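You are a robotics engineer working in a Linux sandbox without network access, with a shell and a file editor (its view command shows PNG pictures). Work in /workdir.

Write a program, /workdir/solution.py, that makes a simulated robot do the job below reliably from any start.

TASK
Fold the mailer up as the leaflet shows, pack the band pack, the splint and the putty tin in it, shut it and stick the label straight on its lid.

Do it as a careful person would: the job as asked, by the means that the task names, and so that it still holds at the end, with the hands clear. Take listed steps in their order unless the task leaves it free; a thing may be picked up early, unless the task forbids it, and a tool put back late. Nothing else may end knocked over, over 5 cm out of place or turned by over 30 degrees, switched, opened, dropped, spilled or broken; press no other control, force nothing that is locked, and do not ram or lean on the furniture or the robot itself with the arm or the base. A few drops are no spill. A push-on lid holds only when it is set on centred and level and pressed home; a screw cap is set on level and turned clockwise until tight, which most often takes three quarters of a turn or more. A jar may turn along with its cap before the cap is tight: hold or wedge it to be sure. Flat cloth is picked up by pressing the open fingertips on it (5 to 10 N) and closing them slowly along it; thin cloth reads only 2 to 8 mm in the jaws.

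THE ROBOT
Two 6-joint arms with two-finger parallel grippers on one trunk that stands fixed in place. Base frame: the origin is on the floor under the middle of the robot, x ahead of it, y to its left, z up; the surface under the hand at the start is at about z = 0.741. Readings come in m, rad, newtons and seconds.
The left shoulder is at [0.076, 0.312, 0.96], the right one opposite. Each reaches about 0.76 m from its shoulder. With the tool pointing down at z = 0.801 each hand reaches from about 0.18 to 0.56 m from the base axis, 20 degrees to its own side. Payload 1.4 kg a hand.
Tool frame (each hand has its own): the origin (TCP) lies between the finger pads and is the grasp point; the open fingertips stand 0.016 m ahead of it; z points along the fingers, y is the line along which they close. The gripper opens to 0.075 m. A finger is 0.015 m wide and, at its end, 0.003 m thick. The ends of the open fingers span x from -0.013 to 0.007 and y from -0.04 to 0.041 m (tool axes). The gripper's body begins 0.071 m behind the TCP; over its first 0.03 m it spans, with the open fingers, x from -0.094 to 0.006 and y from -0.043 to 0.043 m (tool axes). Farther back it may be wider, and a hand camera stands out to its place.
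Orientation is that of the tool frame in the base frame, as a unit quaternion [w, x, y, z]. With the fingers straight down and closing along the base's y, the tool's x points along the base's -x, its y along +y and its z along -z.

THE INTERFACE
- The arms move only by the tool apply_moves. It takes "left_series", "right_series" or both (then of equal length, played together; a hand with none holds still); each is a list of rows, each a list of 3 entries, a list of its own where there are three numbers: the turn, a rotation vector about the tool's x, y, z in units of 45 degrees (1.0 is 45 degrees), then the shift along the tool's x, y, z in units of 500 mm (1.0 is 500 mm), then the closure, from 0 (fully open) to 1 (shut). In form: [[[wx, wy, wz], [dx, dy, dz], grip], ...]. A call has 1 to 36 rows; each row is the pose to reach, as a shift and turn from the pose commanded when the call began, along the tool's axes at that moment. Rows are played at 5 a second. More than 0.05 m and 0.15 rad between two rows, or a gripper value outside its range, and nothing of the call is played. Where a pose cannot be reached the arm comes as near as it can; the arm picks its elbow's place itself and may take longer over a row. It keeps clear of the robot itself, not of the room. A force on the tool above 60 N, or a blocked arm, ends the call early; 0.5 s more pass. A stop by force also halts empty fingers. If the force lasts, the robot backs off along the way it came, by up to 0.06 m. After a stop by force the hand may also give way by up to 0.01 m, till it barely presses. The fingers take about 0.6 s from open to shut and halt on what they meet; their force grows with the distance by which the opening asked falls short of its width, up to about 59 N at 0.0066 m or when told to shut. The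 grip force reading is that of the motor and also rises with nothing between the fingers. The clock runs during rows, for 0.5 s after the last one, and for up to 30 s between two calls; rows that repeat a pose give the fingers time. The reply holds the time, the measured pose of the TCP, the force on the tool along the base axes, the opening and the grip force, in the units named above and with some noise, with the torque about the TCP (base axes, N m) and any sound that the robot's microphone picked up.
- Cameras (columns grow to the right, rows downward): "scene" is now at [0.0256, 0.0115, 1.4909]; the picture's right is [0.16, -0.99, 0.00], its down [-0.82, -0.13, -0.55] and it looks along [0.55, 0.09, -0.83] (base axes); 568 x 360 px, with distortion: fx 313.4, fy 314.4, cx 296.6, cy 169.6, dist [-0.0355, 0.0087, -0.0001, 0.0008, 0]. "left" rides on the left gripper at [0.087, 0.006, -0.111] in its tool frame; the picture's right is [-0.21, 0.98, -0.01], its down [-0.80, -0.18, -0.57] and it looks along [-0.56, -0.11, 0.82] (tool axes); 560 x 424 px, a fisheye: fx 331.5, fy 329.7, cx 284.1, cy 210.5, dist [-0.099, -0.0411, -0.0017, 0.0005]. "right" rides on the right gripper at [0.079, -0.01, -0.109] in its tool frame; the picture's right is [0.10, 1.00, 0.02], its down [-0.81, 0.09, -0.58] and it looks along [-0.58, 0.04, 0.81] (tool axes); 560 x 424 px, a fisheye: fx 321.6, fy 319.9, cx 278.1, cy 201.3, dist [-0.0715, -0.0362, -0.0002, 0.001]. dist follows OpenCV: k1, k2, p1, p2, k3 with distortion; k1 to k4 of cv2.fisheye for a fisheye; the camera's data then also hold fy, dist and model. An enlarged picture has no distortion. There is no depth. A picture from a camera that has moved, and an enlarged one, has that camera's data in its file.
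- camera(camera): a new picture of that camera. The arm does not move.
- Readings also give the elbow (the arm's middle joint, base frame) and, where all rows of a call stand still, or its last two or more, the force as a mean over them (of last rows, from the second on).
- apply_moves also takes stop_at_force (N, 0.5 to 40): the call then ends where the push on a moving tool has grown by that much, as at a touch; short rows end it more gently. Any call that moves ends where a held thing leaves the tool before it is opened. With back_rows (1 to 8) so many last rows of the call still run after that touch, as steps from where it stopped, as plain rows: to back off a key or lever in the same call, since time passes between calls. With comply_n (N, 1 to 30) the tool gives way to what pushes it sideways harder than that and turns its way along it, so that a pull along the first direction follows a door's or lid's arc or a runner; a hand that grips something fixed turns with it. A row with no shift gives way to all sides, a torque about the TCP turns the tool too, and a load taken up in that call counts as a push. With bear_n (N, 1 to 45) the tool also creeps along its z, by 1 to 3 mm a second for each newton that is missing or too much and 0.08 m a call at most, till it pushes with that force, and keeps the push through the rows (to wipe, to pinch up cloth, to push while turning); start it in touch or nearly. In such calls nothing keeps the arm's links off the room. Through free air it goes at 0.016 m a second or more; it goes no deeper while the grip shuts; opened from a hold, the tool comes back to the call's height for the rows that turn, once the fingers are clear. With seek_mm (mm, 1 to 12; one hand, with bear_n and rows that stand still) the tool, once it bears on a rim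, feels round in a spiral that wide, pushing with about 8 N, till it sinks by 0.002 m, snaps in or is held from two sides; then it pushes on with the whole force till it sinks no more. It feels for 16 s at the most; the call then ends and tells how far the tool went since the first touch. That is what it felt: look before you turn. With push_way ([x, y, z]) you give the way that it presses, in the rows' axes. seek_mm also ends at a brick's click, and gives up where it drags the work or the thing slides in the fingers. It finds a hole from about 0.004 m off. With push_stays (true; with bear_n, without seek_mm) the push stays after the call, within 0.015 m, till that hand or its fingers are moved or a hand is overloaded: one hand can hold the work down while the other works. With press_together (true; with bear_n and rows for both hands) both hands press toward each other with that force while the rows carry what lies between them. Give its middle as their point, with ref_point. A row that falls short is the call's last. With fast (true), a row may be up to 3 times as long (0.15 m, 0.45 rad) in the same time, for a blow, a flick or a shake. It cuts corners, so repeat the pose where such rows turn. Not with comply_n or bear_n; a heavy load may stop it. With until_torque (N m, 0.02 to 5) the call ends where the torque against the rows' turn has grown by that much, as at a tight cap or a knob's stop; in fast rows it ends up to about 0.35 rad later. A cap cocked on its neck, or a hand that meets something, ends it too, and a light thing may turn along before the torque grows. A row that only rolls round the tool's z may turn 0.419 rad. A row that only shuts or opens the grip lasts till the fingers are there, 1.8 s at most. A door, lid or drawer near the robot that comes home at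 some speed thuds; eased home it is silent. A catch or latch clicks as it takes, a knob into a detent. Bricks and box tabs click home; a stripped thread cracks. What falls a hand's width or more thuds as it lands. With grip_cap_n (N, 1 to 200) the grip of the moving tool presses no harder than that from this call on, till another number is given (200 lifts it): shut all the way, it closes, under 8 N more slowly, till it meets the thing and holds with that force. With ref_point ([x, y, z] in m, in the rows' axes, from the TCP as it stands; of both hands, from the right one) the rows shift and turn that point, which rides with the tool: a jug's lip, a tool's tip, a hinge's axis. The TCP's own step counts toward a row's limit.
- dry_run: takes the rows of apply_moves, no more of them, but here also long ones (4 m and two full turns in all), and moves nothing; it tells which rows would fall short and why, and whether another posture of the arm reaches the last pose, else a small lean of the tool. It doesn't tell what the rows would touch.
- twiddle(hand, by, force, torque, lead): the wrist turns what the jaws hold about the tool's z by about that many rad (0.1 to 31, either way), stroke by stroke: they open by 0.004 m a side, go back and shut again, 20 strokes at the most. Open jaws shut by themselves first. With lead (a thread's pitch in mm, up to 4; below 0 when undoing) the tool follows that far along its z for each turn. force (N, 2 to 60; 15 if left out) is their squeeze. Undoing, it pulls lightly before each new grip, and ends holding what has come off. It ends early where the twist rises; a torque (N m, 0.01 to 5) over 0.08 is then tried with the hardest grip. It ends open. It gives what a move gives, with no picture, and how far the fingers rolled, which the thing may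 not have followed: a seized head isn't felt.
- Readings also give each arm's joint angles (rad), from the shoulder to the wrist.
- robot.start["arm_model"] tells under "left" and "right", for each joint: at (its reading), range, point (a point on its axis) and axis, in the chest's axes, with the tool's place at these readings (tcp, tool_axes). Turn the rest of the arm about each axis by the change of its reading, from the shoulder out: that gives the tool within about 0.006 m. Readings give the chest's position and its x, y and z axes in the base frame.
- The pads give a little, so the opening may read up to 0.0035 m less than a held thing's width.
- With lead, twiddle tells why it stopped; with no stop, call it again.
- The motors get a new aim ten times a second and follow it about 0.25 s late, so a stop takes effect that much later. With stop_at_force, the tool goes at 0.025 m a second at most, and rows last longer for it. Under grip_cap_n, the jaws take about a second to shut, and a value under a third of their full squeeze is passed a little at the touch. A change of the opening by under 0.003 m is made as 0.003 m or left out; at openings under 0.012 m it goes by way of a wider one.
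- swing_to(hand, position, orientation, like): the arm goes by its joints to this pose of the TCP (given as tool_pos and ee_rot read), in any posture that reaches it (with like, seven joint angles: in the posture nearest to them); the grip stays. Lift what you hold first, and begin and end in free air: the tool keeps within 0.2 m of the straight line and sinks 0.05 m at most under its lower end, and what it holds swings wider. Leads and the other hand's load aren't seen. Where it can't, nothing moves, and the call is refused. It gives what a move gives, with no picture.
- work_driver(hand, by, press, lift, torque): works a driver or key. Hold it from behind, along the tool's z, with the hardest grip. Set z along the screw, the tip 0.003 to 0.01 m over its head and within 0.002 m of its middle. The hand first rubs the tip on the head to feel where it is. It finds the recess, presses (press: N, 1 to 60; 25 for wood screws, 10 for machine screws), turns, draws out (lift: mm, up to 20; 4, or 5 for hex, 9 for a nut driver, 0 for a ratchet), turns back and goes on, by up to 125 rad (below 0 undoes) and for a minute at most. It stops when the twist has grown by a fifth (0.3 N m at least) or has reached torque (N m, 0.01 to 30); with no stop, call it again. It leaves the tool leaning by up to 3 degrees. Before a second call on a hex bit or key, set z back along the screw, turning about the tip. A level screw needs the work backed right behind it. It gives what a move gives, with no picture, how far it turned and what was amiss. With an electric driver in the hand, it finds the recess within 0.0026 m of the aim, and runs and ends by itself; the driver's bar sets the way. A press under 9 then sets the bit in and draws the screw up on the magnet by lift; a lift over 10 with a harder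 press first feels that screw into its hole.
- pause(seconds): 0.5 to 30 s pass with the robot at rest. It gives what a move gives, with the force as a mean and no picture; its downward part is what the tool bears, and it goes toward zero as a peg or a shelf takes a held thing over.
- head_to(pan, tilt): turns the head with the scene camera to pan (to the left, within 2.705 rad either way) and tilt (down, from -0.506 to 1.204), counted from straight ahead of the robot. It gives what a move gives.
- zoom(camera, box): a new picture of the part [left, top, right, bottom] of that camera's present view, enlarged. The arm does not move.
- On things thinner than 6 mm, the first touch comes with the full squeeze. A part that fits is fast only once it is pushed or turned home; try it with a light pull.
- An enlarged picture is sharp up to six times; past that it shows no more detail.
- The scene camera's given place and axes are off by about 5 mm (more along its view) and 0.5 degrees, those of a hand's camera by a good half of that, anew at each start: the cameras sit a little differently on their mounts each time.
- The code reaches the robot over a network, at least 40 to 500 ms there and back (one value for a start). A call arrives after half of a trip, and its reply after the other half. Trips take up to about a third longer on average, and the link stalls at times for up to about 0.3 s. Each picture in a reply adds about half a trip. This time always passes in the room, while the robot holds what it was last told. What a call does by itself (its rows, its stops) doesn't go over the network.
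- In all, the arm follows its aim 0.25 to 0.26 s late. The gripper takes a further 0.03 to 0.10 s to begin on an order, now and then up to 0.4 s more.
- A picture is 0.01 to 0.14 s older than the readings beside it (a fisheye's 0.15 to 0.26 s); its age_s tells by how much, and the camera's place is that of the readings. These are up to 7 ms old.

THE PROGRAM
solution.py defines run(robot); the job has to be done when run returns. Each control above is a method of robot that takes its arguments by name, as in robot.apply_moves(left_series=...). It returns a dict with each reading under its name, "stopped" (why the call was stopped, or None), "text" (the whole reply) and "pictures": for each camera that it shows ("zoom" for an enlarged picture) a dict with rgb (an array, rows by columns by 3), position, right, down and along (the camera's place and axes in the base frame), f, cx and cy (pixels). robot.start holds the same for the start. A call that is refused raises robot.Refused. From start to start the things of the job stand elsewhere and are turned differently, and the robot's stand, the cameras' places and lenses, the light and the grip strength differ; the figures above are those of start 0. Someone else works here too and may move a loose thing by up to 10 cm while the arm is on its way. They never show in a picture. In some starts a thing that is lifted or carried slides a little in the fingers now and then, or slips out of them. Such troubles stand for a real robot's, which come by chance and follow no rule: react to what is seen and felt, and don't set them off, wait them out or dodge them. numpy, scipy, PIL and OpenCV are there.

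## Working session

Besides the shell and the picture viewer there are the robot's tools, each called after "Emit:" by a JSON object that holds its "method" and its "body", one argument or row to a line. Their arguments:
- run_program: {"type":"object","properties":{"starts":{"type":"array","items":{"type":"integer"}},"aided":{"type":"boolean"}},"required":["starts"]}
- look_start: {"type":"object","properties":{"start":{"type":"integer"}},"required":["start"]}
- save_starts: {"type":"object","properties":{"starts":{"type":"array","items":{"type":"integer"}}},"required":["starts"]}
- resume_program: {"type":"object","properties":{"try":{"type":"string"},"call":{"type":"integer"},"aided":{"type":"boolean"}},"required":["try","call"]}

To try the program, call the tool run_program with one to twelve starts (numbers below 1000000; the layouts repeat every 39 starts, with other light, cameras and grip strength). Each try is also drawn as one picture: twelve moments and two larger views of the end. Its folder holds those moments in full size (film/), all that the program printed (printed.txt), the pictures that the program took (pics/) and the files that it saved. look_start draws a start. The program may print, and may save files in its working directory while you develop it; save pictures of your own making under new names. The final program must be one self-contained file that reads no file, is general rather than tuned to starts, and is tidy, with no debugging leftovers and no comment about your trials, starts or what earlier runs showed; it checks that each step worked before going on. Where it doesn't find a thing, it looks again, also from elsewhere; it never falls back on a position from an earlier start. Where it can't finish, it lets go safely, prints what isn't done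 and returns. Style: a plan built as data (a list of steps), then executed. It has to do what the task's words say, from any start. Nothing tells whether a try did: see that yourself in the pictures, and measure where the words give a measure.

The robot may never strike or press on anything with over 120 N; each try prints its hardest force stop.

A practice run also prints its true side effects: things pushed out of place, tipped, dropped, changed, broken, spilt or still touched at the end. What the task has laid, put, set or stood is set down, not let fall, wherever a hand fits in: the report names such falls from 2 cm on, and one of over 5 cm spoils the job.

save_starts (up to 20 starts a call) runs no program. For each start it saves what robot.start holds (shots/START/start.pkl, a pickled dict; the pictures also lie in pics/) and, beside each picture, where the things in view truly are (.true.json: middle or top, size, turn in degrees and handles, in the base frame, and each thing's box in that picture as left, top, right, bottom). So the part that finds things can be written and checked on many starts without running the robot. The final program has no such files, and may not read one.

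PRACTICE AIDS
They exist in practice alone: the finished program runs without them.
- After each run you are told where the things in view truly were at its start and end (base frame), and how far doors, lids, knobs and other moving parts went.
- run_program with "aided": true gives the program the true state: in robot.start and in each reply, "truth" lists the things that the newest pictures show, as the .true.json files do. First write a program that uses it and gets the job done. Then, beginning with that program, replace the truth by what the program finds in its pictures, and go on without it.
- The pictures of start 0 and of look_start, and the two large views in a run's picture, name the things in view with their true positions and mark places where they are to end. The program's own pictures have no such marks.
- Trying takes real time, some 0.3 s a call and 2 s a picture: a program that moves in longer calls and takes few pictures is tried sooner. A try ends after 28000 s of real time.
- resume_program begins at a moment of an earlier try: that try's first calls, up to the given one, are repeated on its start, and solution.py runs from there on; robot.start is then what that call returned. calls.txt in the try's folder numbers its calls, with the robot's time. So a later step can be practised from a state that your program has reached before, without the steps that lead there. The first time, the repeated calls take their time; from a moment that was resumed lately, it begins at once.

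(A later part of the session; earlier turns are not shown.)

Emit:
{"method": "resume_program", "body": {
  "try": "052_start12",
  "call": 167,
  "aided": true
}}

```text
start 12: the program ran to its end; ended at 529 s after 25 calls; force stops 0; side effects: none; picture: runs/056_start12/film.png
truly, at the start (base frame, m): mailer middle [0.45, 0.119, 0.736], turned -84.0 degrees; band pack middle [0.473, -0.23, 0.743], turned -16.0 degrees; mailer inside top [0.454, 0.119, 0.737], turned -84.0 degrees; splint middle [0.573, 0.466, 0.744], turned 74.0 degrees; putty tin middle [0.482, 0.424, 0.743], turned 27.0 degrees; label middle [0.66, -0.149, 0.809], turned -109.0 degrees; mailer right front ear middle [0.372, -0.017, 0.736], turned to -0.0 degrees (shut 90.0, open 0.0); mailer right wall top middle [0.468, -0.05, 0.736], turned to 0.0 degrees (shut 90.0, open 0.0); mailer right inner wall middle [0.472, -0.084, 0.736], turned to 0.0 degrees (shut 90.0, open 0.0); mailer right outer wall middle [0.464, -0.015, 0.736], turned to 0.0 degrees (shut 90.0, open 0.0); mailer front wall middle [0.358, 0.109, 0.736], turned to 0.0 degrees (shut 90.0, open 0.0); mailer right back ear middle [0.555, 0.002, 0.736], turned to 0.0 degrees (shut 90.0, open 0.0); mailer back wall middle [0.543, 0.129, 0.736], turned to -0.0 degrees (shut 90.0, open 0.0); mailer left front ear middle [0.346, 0.236, 0.736], turned to -0.0 degrees (shut 90.0, open 0.0); mailer left inner wall middle [0.429, 0.322, 0.736], turned to 0.0 degrees (shut 90.0, open 0.0); mailer right lid wing middle [0.647, 0.024, 0.736], turned to 0.0 degrees (shut 90.0, open 0.0)
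truly, at the end (base frame, m): mailer middle [0.384, 0.044, 0.736], turned -91.0 degrees; band pack middle [0.473, -0.23, 0.743], turned -16.0 degrees; mailer inside top [0.388, 0.044, 0.737], turned -91.0 degrees; splint middle [0.573, 0.466, 0.744], turned 74.0 degrees; putty tin middle [0.482, 0.424, 0.743], turned 27.0 degrees; label middle [0.66, -0.149, 0.809], turned -109.0 degrees; mailer left wall top middle [0.387, 0.186, 0.789], turned to 27.7 degrees (shut 90.0, open 0.0); mailer left inner wall middle [0.386, 0.16, 0.809], turned to 68.4 degrees (shut 90.0, open 0.0); mailer left lid wing middle [0.456, 0.156, 0.859], turned to 20.7 degrees (shut 90.0, open 0.0); mailer left front ear middle [0.347, 0.148, 0.769], turned to 82.3 degrees (shut 90.0, open 0.0); mailer left outer wall middle [0.387, 0.166, 0.761], turned to 52.6 degrees (shut 90.0, open 0.0); mailer right inner wall middle [0.381, -0.16, 0.736], turned to -0.0 degrees (shut 90.0, open 0.0); mailer left back ear middle [0.425, 0.147, 0.769], turned to 81.8 degrees (shut 90.0, open 0.0); mailer right wall top middle [0.381, -0.126, 0.736], turned to 0.6 degrees (shut 90.0, open 0.0); mailer right lid wing middle [0.46, -0.073, 0.858], turned to 0.2 degrees (shut 90.0, open 0.0)
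truly, parts that move: mailer right front ear turns from 90 (shut) to 0 (open) degrees: -0 at the start, -0 to 85 on the way, 85 at the end; mailer right wall top turns from 90 (shut) to 0 (open) degrees: 0 at the start, 0 to 0.6 on the way, 0.6 at the end; mailer right inner wall turns from 90 (shut) to 0 (open) degrees: 0 at the start, 0 to 0 on the way, -0 at the end; mailer right outer wall turns from 90 (shut) to 0 (open) degrees: 0 at the start, 0 to 0 on the way, 0 at the end; mailer front wall turns from 90 (shut) to 0 (open) degrees: 0 at the start, 0 to 81.7 on the way, 81.7 at the end; mailer right back ear turns from 90 (shut) to 0 (open) degrees: 0 at the start, 0 to 81.6 on the way, 81.6 at the end; mailer back wall turns from 90 (shut) to 0 (open) degrees: -0 at the start, -0 to 81.7 on the way, 81.7 at the end; mailer left front ear turns from 90 (shut) to 0 (open) degrees: -0 at the start, -0 to 107 on the way, 82.3 at the end
```

```bash
cd /workdir && W=190 sh l.sh 2 1 2 | grep -v plan | sed 's/M\[[^]]*\]//;s/ Lw.*//'
```

```text
[495s] held z[-2 5 -8]: r tip[32 -8 -0] F[0 2 16] o0   -91 t0 | B=80 F=80 Lbe=82 Lfe=82 Li~27 Lo=50 Lt~5
[499s]   1/10 lag[3 1 -0]: l tip[-180 -21 53] F[-2 3 -2] o66   -91 t0 | B=80 F=80 Lbe=82 Lfe=82 Li=27 Lo=50 Lt=5
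[501s]   2/10 lag[-1 -0 -3]: l tip[-151 -17 68] F[-2 4 -2] o66   -91 t0 | B=79 F=80 Lbe=84 Lfe=84 Li=27 Lo=68 Lt=5
[502s]   3/10 lag[-2 0 -3]: l tip[-126 -18 75] F[-1 1 -0] o66   -91 t0 | B=79 F=80 Lbe=89 Lfe=89 Li=27 Lo=87 Lt=6
[504s]   4/10 lag[-1 1 -0]: l tip[-113 -20 77] F[-3 -1 -0] o66   -91 t0 | B=79 F=80 Lbe=98 Lfe=98 Li=39 Lo=92 Lt=12
[505s]   5/10 lag[3 2 -0]: l tip[-107 -20 75] F[-3 2 3] o66   -91 t0 | B=79 F=80 Lbe=106 Lfe=107 Li=52 Lo=93 Lt=18
[507s]   6/10 lag[5 2 -0]: l tip[-100 -22 69] F[-2 -1 3] o66   -91 t0 | B=79 F=80 Lbe=105 Lfe=107 Li=55 Lo=93 Lt=43
[508s]   7/10 lag[7 0 -2]: l tip[-97 -20 55] F[-1 -0 4] o63   -91 t0 | B=79 F=80 Lbe=98 Lfe=98 Li=72 Lo=92 Lt=50
[509s]   8/10 lag[5 -1 -0]: l tip[-95 -19 35] F[-0 1 3] o55   -91 t0 | B=79 F=80 Lbe=89 Lfe=89 Li=88 Lo=88 Lt=53
[511s]   9/10 lag[-2 -4 -6]: l tip[-94 -16 25] F[1 -2 6] o42   -91 t0 | B=79 F=80 Lbe=89 Lfe=89 Li=101 Lo=89 Lt=50
[512s]   10/10 lag[-5 -4 -6]: l tip[-95 -16 25] F[2 1 4] o22   -91 t0 | B=80 F=80 Lbe=89 Lfe=89 Li=113 Lo=90 Lt=50
  waited [10.9, 0.0]  -91 t0 | B=82 F=82 Lbe=90 Lfe=90 Li=122 Lo=90 Lt=53
LOOK left [528s]  -91 t0 | B~82 F~82 Lbe=82 Lfe=82 Li=68 Lo=53 Lt=28
```

```bash
cd /workdir && wc -l src/*.py exp/dev.py exp/stored.py && cat src/core.py src/blank.py
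```

```text
   71 src/blank.py
  251 src/core.py
  238 src/fold.py
  381 src/motion.py
   20 src/slide.py
  171 src/work.py
  102 exp/dev.py
    1 exp/stored.py
 1235 total
import math
from dataclasses import dataclass, field, replace

import cv2
import numpy as np
from scipy.optimize import least_squares
from scipy.sparse.csgraph import dijkstra
from scipy.spatial.transform import Rotation

MM = 0.001
DEG = math.pi / 180
EX, EY, EZ = np.eye(3)
HANDS = ("left", "right")
OTHER = {"left": "right", "right": "left"}
SIDE = {"left": -1, "right": 1}


class Trouble(Exception):
    """Something that did not work."""


# ---------------------------------------------------------------- geometry
# Poses are 4 x 4 matrices. Most functions also take stacks of them.

def unit(v):
    v = np.asarray(v, float)
    return v / (np.linalg.norm(v, axis=-1, keepdims=True) + 1e-12)


def rot(vector):
    return Rotation.from_rotvec(np.array(vector, float)).as_matrix()


def rotvec(matrix):
    return Rotation.from_matrix(np.array(matrix)).as_rotvec()


def pose(turn=None, place=(0, 0, 0)):
    turn, place = np.eye(3) if turn is None else turn, np.asarray(place, float)
    T = np.zeros(np.broadcast_shapes(turn.shape[:-2], place.shape[:-1]) + (4, 4))
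    T[..., :3, :3], T[..., :3, 3], T[..., 3, 3] = turn, place, 1
    return T


def level(x, y, z, yaw):
    return pose(rot(EZ * yaw), (x, y, z))


def yaw_of(T):
    return math.atan2(T[1, 0], T[0, 0])


def inverse(T):
    back = np.swapaxes(T[..., :3, :3], -1, -2)
    return pose(back, -(back @ T[..., :3, 3:])[..., 0])


def apply(T, points):
    """Points taken through a pose; a stack of poses gives a stack of point sets."""
    points = np.asarray(points, float)
    shift = T[..., None, :3, 3] if T.ndim > 2 and points.ndim > 1 else T[..., :3, 3]
    return points @ np.swapaxes(T[..., :3, :3], -1, -2) + shift


def axes(z, x):
    """The turn whose z axis is z and whose x axis is as near x as it can be."""
    z = unit(z)
    x = unit(np.asarray(x, float) - z * np.dot(x, z))
    return np.column_stack([x, np.cross(z, x), z])


def about(point, vector):
    """A turn by a rotation vector about a line through a point."""
    R = rot(vector)
    return pose(R, point - R @ np.asarray(point, float))


def blend(A, B, share):
    share = np.asarray(share, float)[..., None]
    turn = rotvec(A[:3, :3].T @ B[:3, :3])
    return pose(A[:3, :3] @ rot(turn * share), A[:3, 3] + (B[:3, 3] - A[:3, 3]) * share)


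def gap(A, B):
    """Distance and angle between poses."""
    cosine = (np.sum(A[..., :3, :3] * B[..., :3, :3], axis=(-1, -2)) - 1) / 2
    return np.linalg.norm(A[..., :3, 3] - B[..., :3, 3], axis=-1), np.arccos(np.clip(cosine, -1, 1))


def wrap(angle, period=2 * math.pi):
    return (angle + period / 2) % period - period / 2


def along_outline(corners, step):
    """Points on a closed outline, and the outline's direction at each."""
    points, ways = [], []
    for a, b in zip(corners, np.roll(corners, -1, 0)):
        count = max(1, round(np.linalg.norm(b - a) / step))
        points.append(a + np.outer((np.arange(count) + 0.5) / count, b - a))
        ways.append(np.tile(unit(b - a), (count, 1)))
    return np.vstack(points), np.vstack(ways)


# ---------------------------------------------------------------- arms
# Joint vectors: base yaw, shoulder, elbow, wrist pitch, wrist yaw, roll, with the same signs for both arms.

ARM_BASE = {"left": np.array([0.06, 0.3, 0.96]), "right": np.array([0.06, -0.3, 0.96])}
LINKS = np.array([[0.02, 0, 0], [0, 0, 0.264], [0.245, 0, 0.06], [0.074, 0, 0], [0, 0, 0], [0.1663, 0, -0.044]])
JOINT_AXES = np.array([EZ, EY, EY, EY, -EZ, EX])
JOINT_SKEWS = np.array([np.cross(np.eye(3), axis) for axis in JOINT_AXES])
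FLANGE = np.array([[0.0, 0, 1], [0, 1, 0], [-1, 0, 0]])
JOINT_LOW = np.array([-2.5, -1.535, -1.535, -1.535, -1.535, -2.059])
JOINT_HIGH = np.array([2.5, 2.059, 1.483, 1.535, 1.535, 2.059])
JOINT_STIFFNESS = np.array([80.0, 80, 80, 10, 10, 10])
JOINT_LAG = np.array([0.003, 0.007, 0.005, 0.005, 0.006, 0.004])
TIP = np.array([-1, 0, 16]) * MM


def reading_from_joints(hand, q):
    s = SIDE[hand]
    return [float(v) for v in (s * q[0], q[1], 0, q[2] + math.pi / 2, q[3], s * q[4] + math.pi / 2, s * q[5])]


def forward(hand, q):
    """The tool's pose, and a point on each joint's axis with that axis."""
    q = np.asarray(q, float)
    R, p = np.broadcast_to(np.eye(3), q.shape[:-1] + (3, 3)), np.broadcast_to(ARM_BASE[hand], q.shape[:-1] + (3,))
    points, lines = [], []
    for j, skew in enumerate(JOINT_SKEWS):
        points.append(p)
        lines.append(R @ JOINT_AXES[j])
        angle = q[..., j, None, None]
        R = R @ (np.eye(3) + np.sin(angle) * skew + (1 - np.cos(angle)) * (skew @ skew))
        p = p + R @ LINKS[j]
    return pose(R @ FLANGE, p), np.stack(points, -2), np.stack(lines, -2)


def joint_room(q):
    return np.minimum(q - JOINT_LOW, JOINT_HIGH - q).min(-1)


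def solve_arm(hand, T):
    """Joints for a tool pose, elbow up, and their least distance from a limit (below 0: out of reach)."""
    F = T[..., :3, :3] @ FLANGE.T
    x, y, z = np.moveaxis(T[..., :3, 3] - F @ LINKS[5] - ARM_BASE[hand], -1, 0)
    yaw = np.arctan2(y, x)
    c, s = np.cos(yaw)[..., None], np.sin(yaw)[..., None]
    ahead, across = c * F[..., 0, :] + s * F[..., 1, :], c * F[..., 1, :] - s * F[..., 0, :]
    side = -np.arcsin(np.clip(across[..., 0], -1, 1))
    pitch = np.arctan2(-F[..., 2, 0], ahead[..., 0])
    roll = np.arctan2(-across[..., 2], across[..., 1])
    r = np.hypot(x, y) - LINKS[0, 0] - LINKS[3, 0] * np.cos(pitch)
    h = z + LINKS[3, 0] * np.sin(pitch)
    upper, fore, span = LINKS[1, 2], math.hypot(LINKS[2, 0], LINKS[2, 2]), np.hypot(r, h)
    bend = np.arccos(np.clip((span ** 2 - upper ** 2 - fore ** 2) / (2 * upper * fore), -1, 1))
    shoulder = np.arctan2(r, h) - np.arctan2(fore * np.sin(bend), upper + fore * np.cos(bend))
    elbow = bend - math.atan2(LINKS[2, 0], LINKS[2, 2])
    q = np.stack([yaw, shoulder, elbow, wrap(pitch - shoulder - elbow), side, roll], -1)
    return q, np.minimum(joint_room(q), 8 * (upper + fore - 0.005 - span))


def pushing(hand, T, force):
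    """The pose to ask of the soft joints so that the fingertips, stopped at T, push with this force."""
    q = solve_arm(hand, T)[0]
    _, points, lines = forward(hand, q)
    levers = np.cross(lines, apply(T, TIP)[..., None, :] - points)
    return forward(hand, q + (levers @ np.asarray(force, float)[..., None])[..., 0] / JOINT_STIFFNESS)[0]


def gravity_torques(hand, q):
    T, points, lines = forward(hand, q)
    middles = np.concatenate([(points[..., 1:4, :] + points[..., 2:5, :]) / 2, points[..., 4:5, :],
                              apply(T, [-0.044, 0, -0.095])[..., None, :]], -2)
    weights = -9.81 * np.triu(np.tile([1.24, 0.85, 0.46, 0.35, 0.6], (6, 1)), -1)
    moments = weights @ middles - weights.sum(1)[:, None] * points
    return lines[..., 0] * moments[..., 1] - lines[..., 1] * moments[..., 0]


# ---------------------------------------------------------------- cameras

class View:
    """A picture with its camera's lens and place."""

    def __init__(self, data):
        self.rgb = np.asarray(data["rgb"])
        u, _, vt = np.linalg.svd(np.column_stack([data["right"], data["down"], data["along"]]))
        self.given = pose(u @ vt, data["position"])
        self.pose = self.given
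        self.focal = np.array([data["f"], data.get("fy", data["f"])], float)
        self.centre = np.array([data["cx"], data["cy"]], float)
        self.model = data.get("model")
        self.dist = np.asarray(data.get("dist", np.zeros(5)), float)
        self.size = np.array(self.rgb.shape[1::-1])

    def project(self, points, place=None):
        T = self.pose if place is None else place
        c = (np.asarray(points, float) - T[:3, 3]) @ T[:3, :3]
        k = self.dist
        if self.model == "fisheye":
            r = np.hypot(c[..., 0], c[..., 1]) + 1e-12
            t = np.minimum(np.arctan2(r, c[..., 2]), 1.25)
            t2 = t * t
            xy = c[..., :2] * (t * (1 + t2 * (k[0] + t2 * (k[1] + t2 * (k[2] + t2 * k[3])))) / r)[..., None]
        else:
            xy = c[..., :2] / np.maximum(c[..., 2:], 1e-3)
            if self.model:
                x, y = xy[..., 0], xy[..., 1]
                r2 = np.minimum(x * x + y * y, 3.0)
                g = 1 + r2 * (k[0] + r2 * (k[1] + r2 * k[4]))
                xy = np.stack([x * g + 2 * k[2] * x * y + k[3] * (r2 + 2 * x * x),
                               y * g + 2 * k[3] * x * y + k[2] * (r2 + 2 * y * y)], -1)
        return xy * self.focal + self.centre

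    def rays(self, pixels):
        xy = (np.asarray(pixels, float) - self.centre) / self.focal
        k = self.dist
        if self.model == "fisheye":
            d = np.linalg.norm(xy, axis=-1, keepdims=True) + 1e-12
            t = np.linspace(0, 1.2, 240)
            t = np.interp(d, t * (1 + k[0] * t ** 2 + k[1] * t ** 4 + k[2] * t ** 6 + k[3] * t ** 8), t)
            c = np.concatenate([xy / d * np.sin(t), np.cos(t)], -1)
        else:
            if self.model:
                xy = cv2.undistortPoints(xy.reshape(-1, 1, 2), np.eye(3), k).reshape(xy.shape)
            c = np.concatenate([xy, np.ones_like(xy[..., :1])], -1)
            c /= np.linalg.norm(c, axis=-1, keepdims=True)
        return c @ self.pose[:3, :3].T

    def on_plane(self, pixels, height):
        d, o = self.rays(pixels), self.pose[:3, 3]
        return o + d * ((height - o[2]) / np.minimum(d[..., 2:], -1e-3))

    def inside(self, pixels, border=2):
        return np.all((pixels >= border) & (pixels <= self.size - 1 - border), axis=-1)


def sample(image, pixels):
    """Values of an image at a grid of fractional pixels."""
    pixels = np.asarray(pixels, np.float32)
    return cv2.remap(image, pixels[..., 0], pixels[..., 1], cv2.INTER_LINEAR, borderMode=cv2.BORDER_REPLICATE)


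def read_pose(reply, hand):
    w, x, y, z = reply[hand + "_ee_rot"]
    return pose(Rotation.from_quat([x, y, z, w]).as_matrix(), reply[hand + "_tool_pos"])


def quaternion(T):
    x, y, z, w = Rotation.from_matrix(T[:3, :3]).as_quat()
    return [float(w), float(x), float(y), float(z)]


# ---------------------------------------------------------------- the mailer
# Its frame: origin under the middle of its floor, x to its right, y toward its lid, z up.

CARD = 3 * MM


def _both_sides(half):
    return half + [(-x, y) for x, y in reversed(half) if x]


def _panels():
    """name: (parent, point on the crease, axis that folds it up, outline), for the flat blank in mm."""
    ear = [(100, 65), (153.5, 65), (157, 68.5), (157, 106), (132.5, 119.5), (100, 122)]
    panels = {
        "floor": (None, (0, 0), (1, 0), _both_sides([(103.2, -61.5), (103.2, 61.5)])),
        "front": ("floor", (0, -61.5), (-1, 0),
                  _both_sides([(0, -114), (7.5, -117), (10.5, -124.5), (100, -124.5), (100, -61.5)])),
        "back": ("floor", (0, 61.5), (1, 0), _both_sides([(100, 61.5), (100, 124.5)])),
        "lid": ("back", (0, 124.5), (1, 0), _both_sides([(92.2, 124.5), (92.2, 244)])),
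        "tuck": ("lid", (0, 244), (1, 0),
                 _both_sides([(87.3, 244), (87.3, 278), (84.5, 289), (76.5, 297), (65.5, 300)])),
    }
    side = {
        "front ear": ("front", 100, [(x, -y) for x, y in reversed(ear)]),
        "back ear": ("back", 100, ear),
        "outer": ("floor", 103.2, [(103.2, -61.5), (166.4, -62.3), (166.4, 62.3), (103.2, 61.5)]),
        "top": ("outer", 166.4, [(166.4, -58), (173.1, -58), (173.1, 58), (166.4, 58)]),
        "inner": ("top", 173.1, [(173.1, -58), (233.7, -55.5), (233.7, 55.5), (173.1, 58)]),
        "wing": ("lid", 92.2, [(92.2, 126.5), (99, 127), (110, 131.5), (128, 148), (145.7, 176.5),
                               (145.7, 217.5), (92.2, 236.5)]),
    }
    for hand, s in (("left", -1), ("right", 1)):
        for name, (parent, crease, outline) in side.items():
            panels[f"{hand} {name}"] = (f"{hand} {parent}" if parent in side else parent, (s * crease, 0),
                                        (0, -s), [(s * x, y) for x, y in outline[::s]])
    return {name: (parent, np.array([*point, 1.5]) * MM, np.array([*axis, 0.0]),
                   np.array([(x, y, 1.5) for x, y in outline]) * MM)
            for name, (parent, point, axis, outline) in panels.items()}


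PANELS = _panels()


def folded(angles):
    """For each panel, the motion that takes it from the flat blank to where these creases (degrees) put it."""
    places = {None: np.eye(4)}
    for name, (parent, point, axis, _) in PANELS.items():
        angle = angles.get(name, 0.0)
        places[name] = places[parent] @ about(point, axis * angle * DEG) if angle else places[parent]
    return places



def _cover(outline):
    """Points spread over a panel."""
    low, high = outline.min(0), outline.max(0)
    grid = [(x, y, low[2]) for x in np.arange(low[0] + 0.012, high[0], 0.016)
            for y in np.arange(low[1] + 0.012, high[1], 0.016)
            if cv2.pointPolygonTest(outline[:, :2].astype(np.float32), (x, y), True) > 0.005]
    return np.vstack([outline, along_outline(outline, 0.01)[0], np.reshape(grid, (-1, 3))])


PANEL_POINTS = {name: _cover(panel[3]) for name, panel in PANELS.items()}


def raised_points(angles, without=()):
    """Points of the panels that stand off the table."""
    places = folded(angles)
    points = np.vstack([apply(places[name], PANEL_POINTS[name]) for name in PANELS if name not in without])
    return points[points[:, 2] > 5 * MM]
```

```bash
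cd /workdir && cat src/motion.py
```

```text
# ---------------------------------------------------------------- keeping clear

FULL_OPENING = 75 * MM


def arm_balls(hand, q):
    """Balls that cover an arm from its upper arm to its wrist: centres and radii."""
    _, points, lines = forward(hand, q)
    shoulder, elbow, knuckle, wrist = (points[..., j, :] for j in (1, 2, 3, 4))
    crook = elbow + 0.055 * unit(np.cross(knuckle - elbow, lines[..., 2, :]))
    centres = [wrist - 0.01 * lines[..., 4, :], wrist - 0.07 * lines[..., 4, :], knuckle]
    centres += [knuckle + (crook - knuckle) * s for s in (0.25, 0.5, 0.75, 1)] + [elbow, (shoulder + 2 * elbow) / 3]
    return np.stack(centres, -2), np.array([44, 46, 54, 40, 40, 45, 50, 58, 52]) * MM


def gripper_balls(T, closure):
    half = (1 - closure) * FULL_OPENING / 2 / MM
    balls = [(-44, 0, -115, 40), (86, 0, -122, 20), (50, 0, -122, 12), (15, 0, -122, 12)]
    for s in (-1, 1):
        balls += [(x, s * max(20, half + 10), -70, 33) for x in (-15, -72)]
        balls += [(-20, s * half, -32, 28), (-3, s * half, 2, 14)]
    balls = np.array(balls) * MM
    return apply(T, balls[:, :3]), balls[:, 3]


def whole_arm(hand, T, closure):
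    """Balls for an arm and its gripper at one or more poses, in one list."""
    T = np.reshape(T, (-1, 4, 4))
    (a, ra), (b, rb) = arm_balls(hand, solve_arm(hand, T)[0]), gripper_balls(T, closure)
    return np.concatenate([a, b], 1).reshape(-1, 3), np.tile(np.concatenate([ra, rb]), len(T))


def from_gripper(x, y, z, closure):
    """Roughly how far points in the tool's frame are from the gripper, all in mm."""
    half = (1 - closure) * FULL_OPENING / 2 / MM
    out, ahead, wide = np.abs(y) - half, z - 16, np.abs(x + 44) - 51
    finger = np.maximum.reduce([-out, out - 27, 0.94 * (out - 2.5) + 0.35 * ahead, wide, ahead, -66 - z,
                                0.79 * ahead - 0.61 * (x + 7)])
    plate = np.maximum.reduce([wide, np.abs(y) - 43, np.abs(z + 76) - 14])
    motor = np.maximum(np.sqrt((x + 47) ** 2 + y ** 2) - 34, np.abs(z + 120) - 35)
    camera = np.sqrt((x - np.clip(x, -20, 86)) ** 2 + y ** 2 + (z + 122) ** 2) - np.clip(x / 4, 8, 20)
    return np.minimum.reduce([finger, plate, motor, camera]), np.sqrt(x ** 2 + out ** 2 + ahead ** 2)


def nearest(centres, radii, points, reach=0.0):
    """For each set of balls, its least distance from points (or from balls with the radii in reach)."""
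    flat, points = centres.reshape(-1, 3).astype(np.float32), points.astype(np.float32)
    squares = (flat ** 2).sum(1)[:, None] - 2 * flat @ points.T + (points ** 2).sum(1)
    least = (np.sqrt(np.maximum(squares, 0)) - np.float32(reach)).min(1)
    return (least.reshape(centres.shape[:2]) - radii).min(1)


class Room:
    """What one arm has to keep clear of: the table, points of things, the other arm and the robot's trunk."""

    def __init__(self, hand, table, points, other):
        self.hand, self.table, self.points, self.other = hand, table, points, other

    def from_other(self, T, closure):
        (arm, arm_radii), (tool, tool_radii) = arm_balls(self.hand, solve_arm(self.hand, T)[0]), gripper_balls(T, closure)
        return nearest(np.concatenate([arm, tool], 1), np.concatenate([arm_radii, tool_radii]), *self.other)

    def clearance(self, T, closure, touching=False):
        """The least gap at each pose. A touching tool is forgiven what is close to its fingertips."""
        arm, arm_radii = arm_balls(self.hand, solve_arm(self.hand, T)[0])
        half = (1 - closure) * FULL_OPENING / 2 / MM
        corners = [(x, s * y, z) for x in (7, -95) for s in (-1, 1) for y, z in ((half + 27, -50), (43, -66))]
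        corners += [(104, 0, -118), (90, 0, -104)] + ([] if touching else [(0, -half, 17), (0, half, 17)])
        gaps = np.minimum(apply(T, np.array(corners) * MM)[..., 2].min(1), (arm[..., 2] - arm_radii).min(1))
        gaps -= self.table + CARD
        for centre, limit in ((apply(T, [-0.044, 0, -0.085]), 0.232), (arm[:, 0], 0.188), (apply(T, [0.086, 0, -0.122]), 0.16)):
            gaps = np.minimum(gaps, np.maximum(centre[:, 0] - limit, centre[:, 2] - 0.79 - limit))
        gaps = np.minimum(gaps, self.from_other(T, closure))
        left = np.flatnonzero(gaps > -0.02) if len(self.points) else []
        for first in range(0, len(left), 100):
            some = left[first:first + 100]
            back = inverse(T[some]).astype(np.float32) / np.float32(MM)
            x, y, z = np.moveaxis(back[:, :3, :3] @ self.points.T.astype(np.float32) + back[:, :3, 3:], 1, 0)
            away, from_tips = from_gripper(x, y, z, closure)
            if touching:
                away += np.maximum(0, 16 - 0.3 * from_tips)
            gaps[some] = np.minimum.reduce([gaps[some], away.min(1) * MM,
                                            nearest(arm[some, :6], arm_radii[:6], self.points)])
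        return gaps

    def route(self, start, goal, closure, random):
        """Joint vectors of a free way between two poses."""
        ends = np.array([start, goal])
        end_joints, end_gaps = solve_arm(self.hand, ends)[0], self.clearance(ends, closure)
        weights = np.array([0.4, 0.4, 0.3, 0.2, 0.2, 0.12])

        def free(a, b):
            q = np.linspace(a, b, 3 + int(np.linalg.norm((b - a) * weights) / 0.012))
            off_ends = np.linalg.norm((q[:, None] - end_joints) * weights, axis=2)
            wanted = np.minimum(0.015, (end_gaps - 0.002 + 0.08 * off_ends).min(1))
            return np.all(self.clearance(forward(self.hand, q)[0], closure) >= wanted)

        if free(*end_joints):
            return end_joints
        for count, spread in ((60, 0.05), (200, 0.09), (300, 0.04), (400, 0.12)):
            shares = np.clip(random.uniform(-0.5, 1.5, (count, 1)), 0, 1)
            T = forward(self.hand, end_joints[0] + shares * (end_joints[1] - end_joints[0]))[0]
            T[:, :3, 3] += (random.normal(0, 0.5, (count, 3)) + random.uniform(0, 2.5, (count, 1)) * EZ
                            - random.uniform(0, 1.5, (count, 1)) * T[:, :3, 2]) * spread
            T[:, :3, :3] = T[:, :3, :3] @ rot(random.normal(0, 2 * spread, (count, 3)))
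            q, room = solve_arm(self.hand, T)
            nodes = np.vstack([end_joints, q[(room > 0.05) & (self.clearance(T, closure) > 0.016)]])
            lengths = np.linalg.norm((nodes[:, None] - nodes) * weights, axis=2) + 0.01
            lengths[0, 1] = lengths[1, 0] = 0
            tried = set()
            for _ in range(150):
                before = dijkstra(lengths, indices=1, return_predecessors=True)[1]
                if before[0] < 0:
                    break
                way = [0]
                while way[-1] != 1:
                    way.append(before[way[-1]])
                for a, b in zip(way, way[1:]):
                    if (a, b) not in tried and not free(nodes[a], nodes[b]):
                        lengths[a, b] = lengths[b, a] = 0
                        for node in {a, b} - {0, 1}:
                            lengths[node] *= 1.15
                            lengths[:, node] *= 1.15
                        break
                    tried.add((a, b))
                else:
                    return nodes[way]
        raise Trouble(f"the {self.hand} hand has no free way")


def _turns():
    """Tool orientations spread over all that point down or sideways."""
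    turns = []
    for tilt, count in ((0, 1), (12, 8), (24, 12), (35, 16), (45, 24), (54, 24), (66, 24), (78, 24), (90, 24)):
        for lean in np.arange(count) * 2 * math.pi / count:
            tip_over = rot(tilt * DEG * np.array([math.cos(lean), math.sin(lean), 0]))
            turns += [tip_over @ rot(EZ * heading * DEG) @ axes(-EZ, EX) for heading in range(0, 360, 15)]
    return np.array(turns)


TURNS = _turns()


@dataclass
class Stop:
    """A station of a stroke: the tool poses that would do there, in the work's frame, and what each costs."""

    poses: np.ndarray
    costs: np.ndarray
    angles: dict = field(default_factory=dict)  # the mailer's creases by then
    force: tuple = (0, 0, 0)  # to push with
    without: tuple = ()  # what may be brushed
    closure: float = 1.0
    speed: float = 0.07  # of the way to it
    grasps: np.ndarray = None  # for each pose, the tool's turn on what it holds


def closure_for(opening):
    return 1 - opening * MM / FULL_OPENING


def touch(point, normal=None, like=None, finger=None, turns=TURNS, **more):
    """A stop with the fingertips at a point (mm), lying on a surface with this normal.

    like gives each orientation a cost. Of open fingers, the one that lies toward finger is meant.
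    """
    costs = like(turns) if like else np.zeros(len(turns))
    turns, costs = turns[np.isfinite(costs)], costs[np.isfinite(costs)]
    place, thickness = np.asarray(point) * MM - turns @ TIP, 2.5 * MM
    if finger is not None:
        thickness /= 2
        half = (1 - more["closure"]) * FULL_OPENING / 2 + thickness
        place -= turns[:, :, 1] * (half * np.sign(turns[:, :, 1] @ finger))[:, None]
    if normal is not None:
        place += np.outer(np.abs(normal @ turns) @ [8 * MM, thickness, 0], normal)
    return Stop(pose(turns, place), costs, **more)


def either(stops, dislike=1.0):
    """One stop with the poses of several; the earlier ones are liked better."""
    return replace(stops[0], poses=np.vstack([stop.poses for stop in stops]),
                   costs=np.concatenate([stop.costs + dislike * k for k, stop in enumerate(stops)]))


def near(axis, way, degrees, both_ways=False):
    """A liking for orientations with a tool axis (0, 1, 2) along a way, or either way; none beyond so many degrees."""
    def cost(turns):
        cosine = turns[:, :, axis] @ unit(way)
        off = np.arccos(np.clip(np.abs(cosine) if both_ways else cosine, -1, 1)) / (degrees * DEG)
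        return np.where(off < 1, off ** 2, np.inf)
    return cost


def both(*likings):
    return lambda turns: sum(liking(turns) for liking in likings)


def plan_stroke(frame, stops, rooms):
    """A pose for each stop, such that the arm stays in reach, keeps clear and turns little; with their cost."""
    trail, total, last, last_grasps = [], None, None, None
    for stop, room in zip(stops, rooms):
        T = frame @ stop.poses
        q, reach = solve_arm(room.hand, T)
        cost = stop.costs + 0.1 * q[:, 4] ** 4 + 6 * np.minimum(0, SIDE[room.hand] * T[:, 1, 2]) ** 2
        if np.any(stop.force):
            pushed = pushing(room.hand, T, frame[:3, :3] @ stop.force)
            reach = np.minimum(reach, solve_arm(room.hand, pushed)[1])
            cost += (gap(T, pushed)[0] / 0.12) ** 2
        cost += np.where(reach > 0.04, (np.maximum(0, 0.3 - reach) / 0.2) ** 2, np.inf)
        kept = np.flatnonzero(np.isfinite(cost))
        before = np.zeros(len(kept), int)
        if last is not None and len(kept):
            cosine = (T[kept, :3, :3].reshape(-1, 9) @ last.reshape(-1, 9).T - 1) / 2
            ways = np.where(cosine > math.cos(42 * DEG), 8 * (1 - cosine) + total, np.inf)
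            if stop.grasps is not None and last_grasps is not None:
                ways += np.abs(stop.grasps[kept, None] - last_grasps) 
            cost[kept] += ways.min(1)
            before, kept = ways.argmin(1)[np.isfinite(cost[kept])], kept[np.isfinite(cost[kept])]
        gaps = room.clearance(T[kept], stop.closure, touching=True) if len(kept) else np.zeros(0)
        if np.any(stop.force) and len(kept):
            gaps = np.minimum(gaps, room.from_other(pushed[kept], stop.closure))
        cost = cost[kept] + (np.maximum(0, 0.014 - gaps) / 0.006) ** 2
        best = [k for k in np.argsort(cost)[:500] if gaps[k] > 0]
        if not best:
            lack = "no room" if len(kept) else "no reach"
            raise Trouble(f"the {room.hand} hand has {lack} at stop {len(trail)} of its stroke")
        total, chosen = cost[best], kept[best]
        last, last_grasps = T[chosen, :3, :3], None if stop.grasps is None else stop.grasps[chosen]
        trail.append((T[chosen], before[best]))
    poses, k = [], 0
    for T, before in reversed(trail):
        poses.append(T[k])
        k = before[k]
    return np.array(poses[::-1]), float(total[0])


# ---------------------------------------------------------------- moving

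class Arm:
    """One arm: what it was told, what it reads, and how its true pose differs from the read one."""

    # wrist zeros, turn and shift of the base, sag of four joints, play of two, turn and shift of the camera
    USUAL = np.array([0] * 9 + [0.0005, 0.0002, 0.0005, 0.0003, 0.0025, 0.0015] + [0] * 6, float)
    SPREAD = np.array([0.04] * 3 + [0.008] * 3 + [0.007] * 3 + [0.0003, 0.0003, 0.002, 0.001, 0.0015, 0.001]
                      + [0.005] * 3 + [0.003] * 3)

    def __init__(self, hand, start):
        self.hand = hand
        self.errors = self.USUAL.copy()
        self.update(start)
        self.closure = float(np.clip(1 - self.opening / FULL_OPENING, 0, 1))
        self.told = self.sent = self.read
        self.trend = np.zeros(6)
        self.mount = inverse(self.read) @ View(start["pictures"][hand]).given

    def update(self, reply):
        self.read = read_pose(reply, self.hand)
        self.opening = reply[self.hand + "_opening"]
        self.force = np.array(reply[self.hand + "_contact_force"])

    def send(self, read):
        """The pose to send for a wanted reading: each joint is led by as much as its friction holds it back."""
        before, q = solve_arm(self.hand, np.array([self.told, read]))[0]
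        self.trend = np.clip(self.trend + (q - before) / 0.004, -1, 1)
        self.told, self.sent = read, forward(self.hand, q + JOINT_LAG * self.trend)[0]
        return self.sent

    @staticmethod
    def _bend(torques, errors):
        bend = np.zeros_like(torques)
        bend[..., 3:] += errors[:3]
        bend[..., 1:5] += errors[9:13] * torques[..., 1:5]
        bend[..., 3:5] += errors[13:15] * np.tanh(torques[..., 3:5] / 0.1)
        return bend

    def _base(self, errors):
        return pose(None, errors[6:9]) @ about(ARM_BASE[self.hand], errors[3:6])

    def true_at(self, q, torques, errors):
        return self._base(errors) @ forward(self.hand, q + self._bend(torques, errors))[0]

    def to_true(self, read):
        q = solve_arm(self.hand, read)[0]
        return self.true_at(q, gravity_torques(self.hand, q), self.errors)

    def to_read(self, true):
        q = solve_arm(self.hand, inverse(self._base(self.errors)) @ true)[0]
        q = q - self._bend(gravity_torques(self.hand, q), self.errors)
        return forward(self.hand, np.clip(q, JOINT_LOW + 0.02, JOINT_HIGH - 0.02))[0]

    def camera_mount(self, errors=None):
        errors = self.errors if errors is None else errors
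        return self.mount @ pose(rot(errors[15:18]), errors[18:21])

    @property
    def at(self):
        return self.to_true(self.read)

    @property
    def aim(self):
        return self.to_true(self.told)


class Rig:
    """The robot, moved by true poses of its tools."""

    def __init__(self, robot):
        self.robot = robot
        self.arms = {hand: Arm(hand, robot.start) for hand in HANDS}
        self.reply = robot.start
        self.heard = ""

    def note(self, reply):
        self.reply = reply
        self.heard += reply["text"]
        for arm in self.arms.values():
            arm.update(reply)
        return reply

    def wait(self, seconds=0.5):
        self.note(self.robot.pause(seconds=seconds))

    def swing(self, hand, read):
        """Goes by the joints to a pose as it is read; this also makes the commanded pose known again."""
        self.note(self.robot.swing_to(hand=hand, position=read[:3, 3].tolist(), orientation=quaternion(read),
                                      like=reading_from_joints(hand, solve_arm(hand, read)[0])))
        self.arms[hand].told = self.arms[hand].sent = read

    def move(self, paths, speed=0.1, spin=0.5, **options):
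        """Plays paths of equal length together: {hand: [pose or (pose, closure), ...]}."""
        rows = {hand: [] for hand in paths}
        last = {hand: (self.arms[hand].told, self.arms[hand].closure) for hand in paths}
        for goals, pace in zip(zip(*paths.values()), np.broadcast_to(speed, len(next(iter(paths.values()))))):
            goals = [goal if isinstance(goal, tuple) else (goal, last[hand][1]) for hand, goal in zip(paths, goals)]
            goals = {hand: (self.arms[hand].to_read(T), closure) for hand, (T, closure) in zip(paths, goals)}
            gaps = np.array([gap(last[hand][0], goals[hand][0]) for hand in paths])
            count = max(1, math.ceil(5 * np.max(gaps / [pace, spin]) - 0.05))
            shares = np.arange(1, count + 1) / count
            for hand in paths:
                (A, a), (B, b) = last[hand], goals[hand]
                rows[hand] += zip(blend(A, B, shares), a + (b - a) * shares)
            last = goals
        return self.play(rows, **options)

    def follow(self, hand, joints, closure):
        """Goes through joint vectors as briskly as rows allow."""
        q = np.vstack([np.linspace(a, b, 200) for a, b in zip(joints, joints[1:])])
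        T = forward(hand, q)[0]
        shifts, turns = gap(T[:-1], T[1:])
        rows = np.cumsum(np.maximum(shifts / 0.033, turns / 0.105))
        count = max(1, math.ceil(rows[-1]))
        chosen = np.searchsorted(rows, rows[-1] * np.arange(1, count + 1) / count - 1e-9) + 1
        return self.play({hand: [(read, closure) for read in self.arms[hand].to_read(T[chosen])]})

    def play(self, rows, **options):
        """Plays rows of read poses and closures; tells whether all were played to the full."""
        total = len(next(iter(rows.values())))
        size = math.ceil(total / math.ceil(total / 36))
        for first in range(0, total, size):
            series = {}
            for hand, steps in rows.items():
                arm, steps = self.arms[hand], steps[first:first + size]
                moves = inverse(arm.sent) @ np.array([arm.send(T) for T, _ in steps])
                series[hand + "_series"] = [[(rotvec(T[:3, :3]) / (45 * DEG)).tolist(), (T[:3, 3] / 0.5).tolist(),
                                             float(np.clip(closure, 0, 1))] for T, (_, closure) in zip(moves, steps)]
                arm.closure = steps[-1][1]
            reply = self.note(self.robot.apply_moves(**series, **options))
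            astray = [hand for hand in rows if reply["stopped"] or f"{hand} hand out of reach" in reply["text"]]
            for hand in astray:
                try:
                    self.swing(hand, self.arms[hand].read)
                except self.robot.Refused:
                    self.arms[hand].told = self.arms[hand].sent = self.arms[hand].read
            if astray:
                return False
        return True

    def grip(self, hand, closure, **options):
        return self.play({hand: [(self.arms[hand].told, closure)] * 2}, **options)
```

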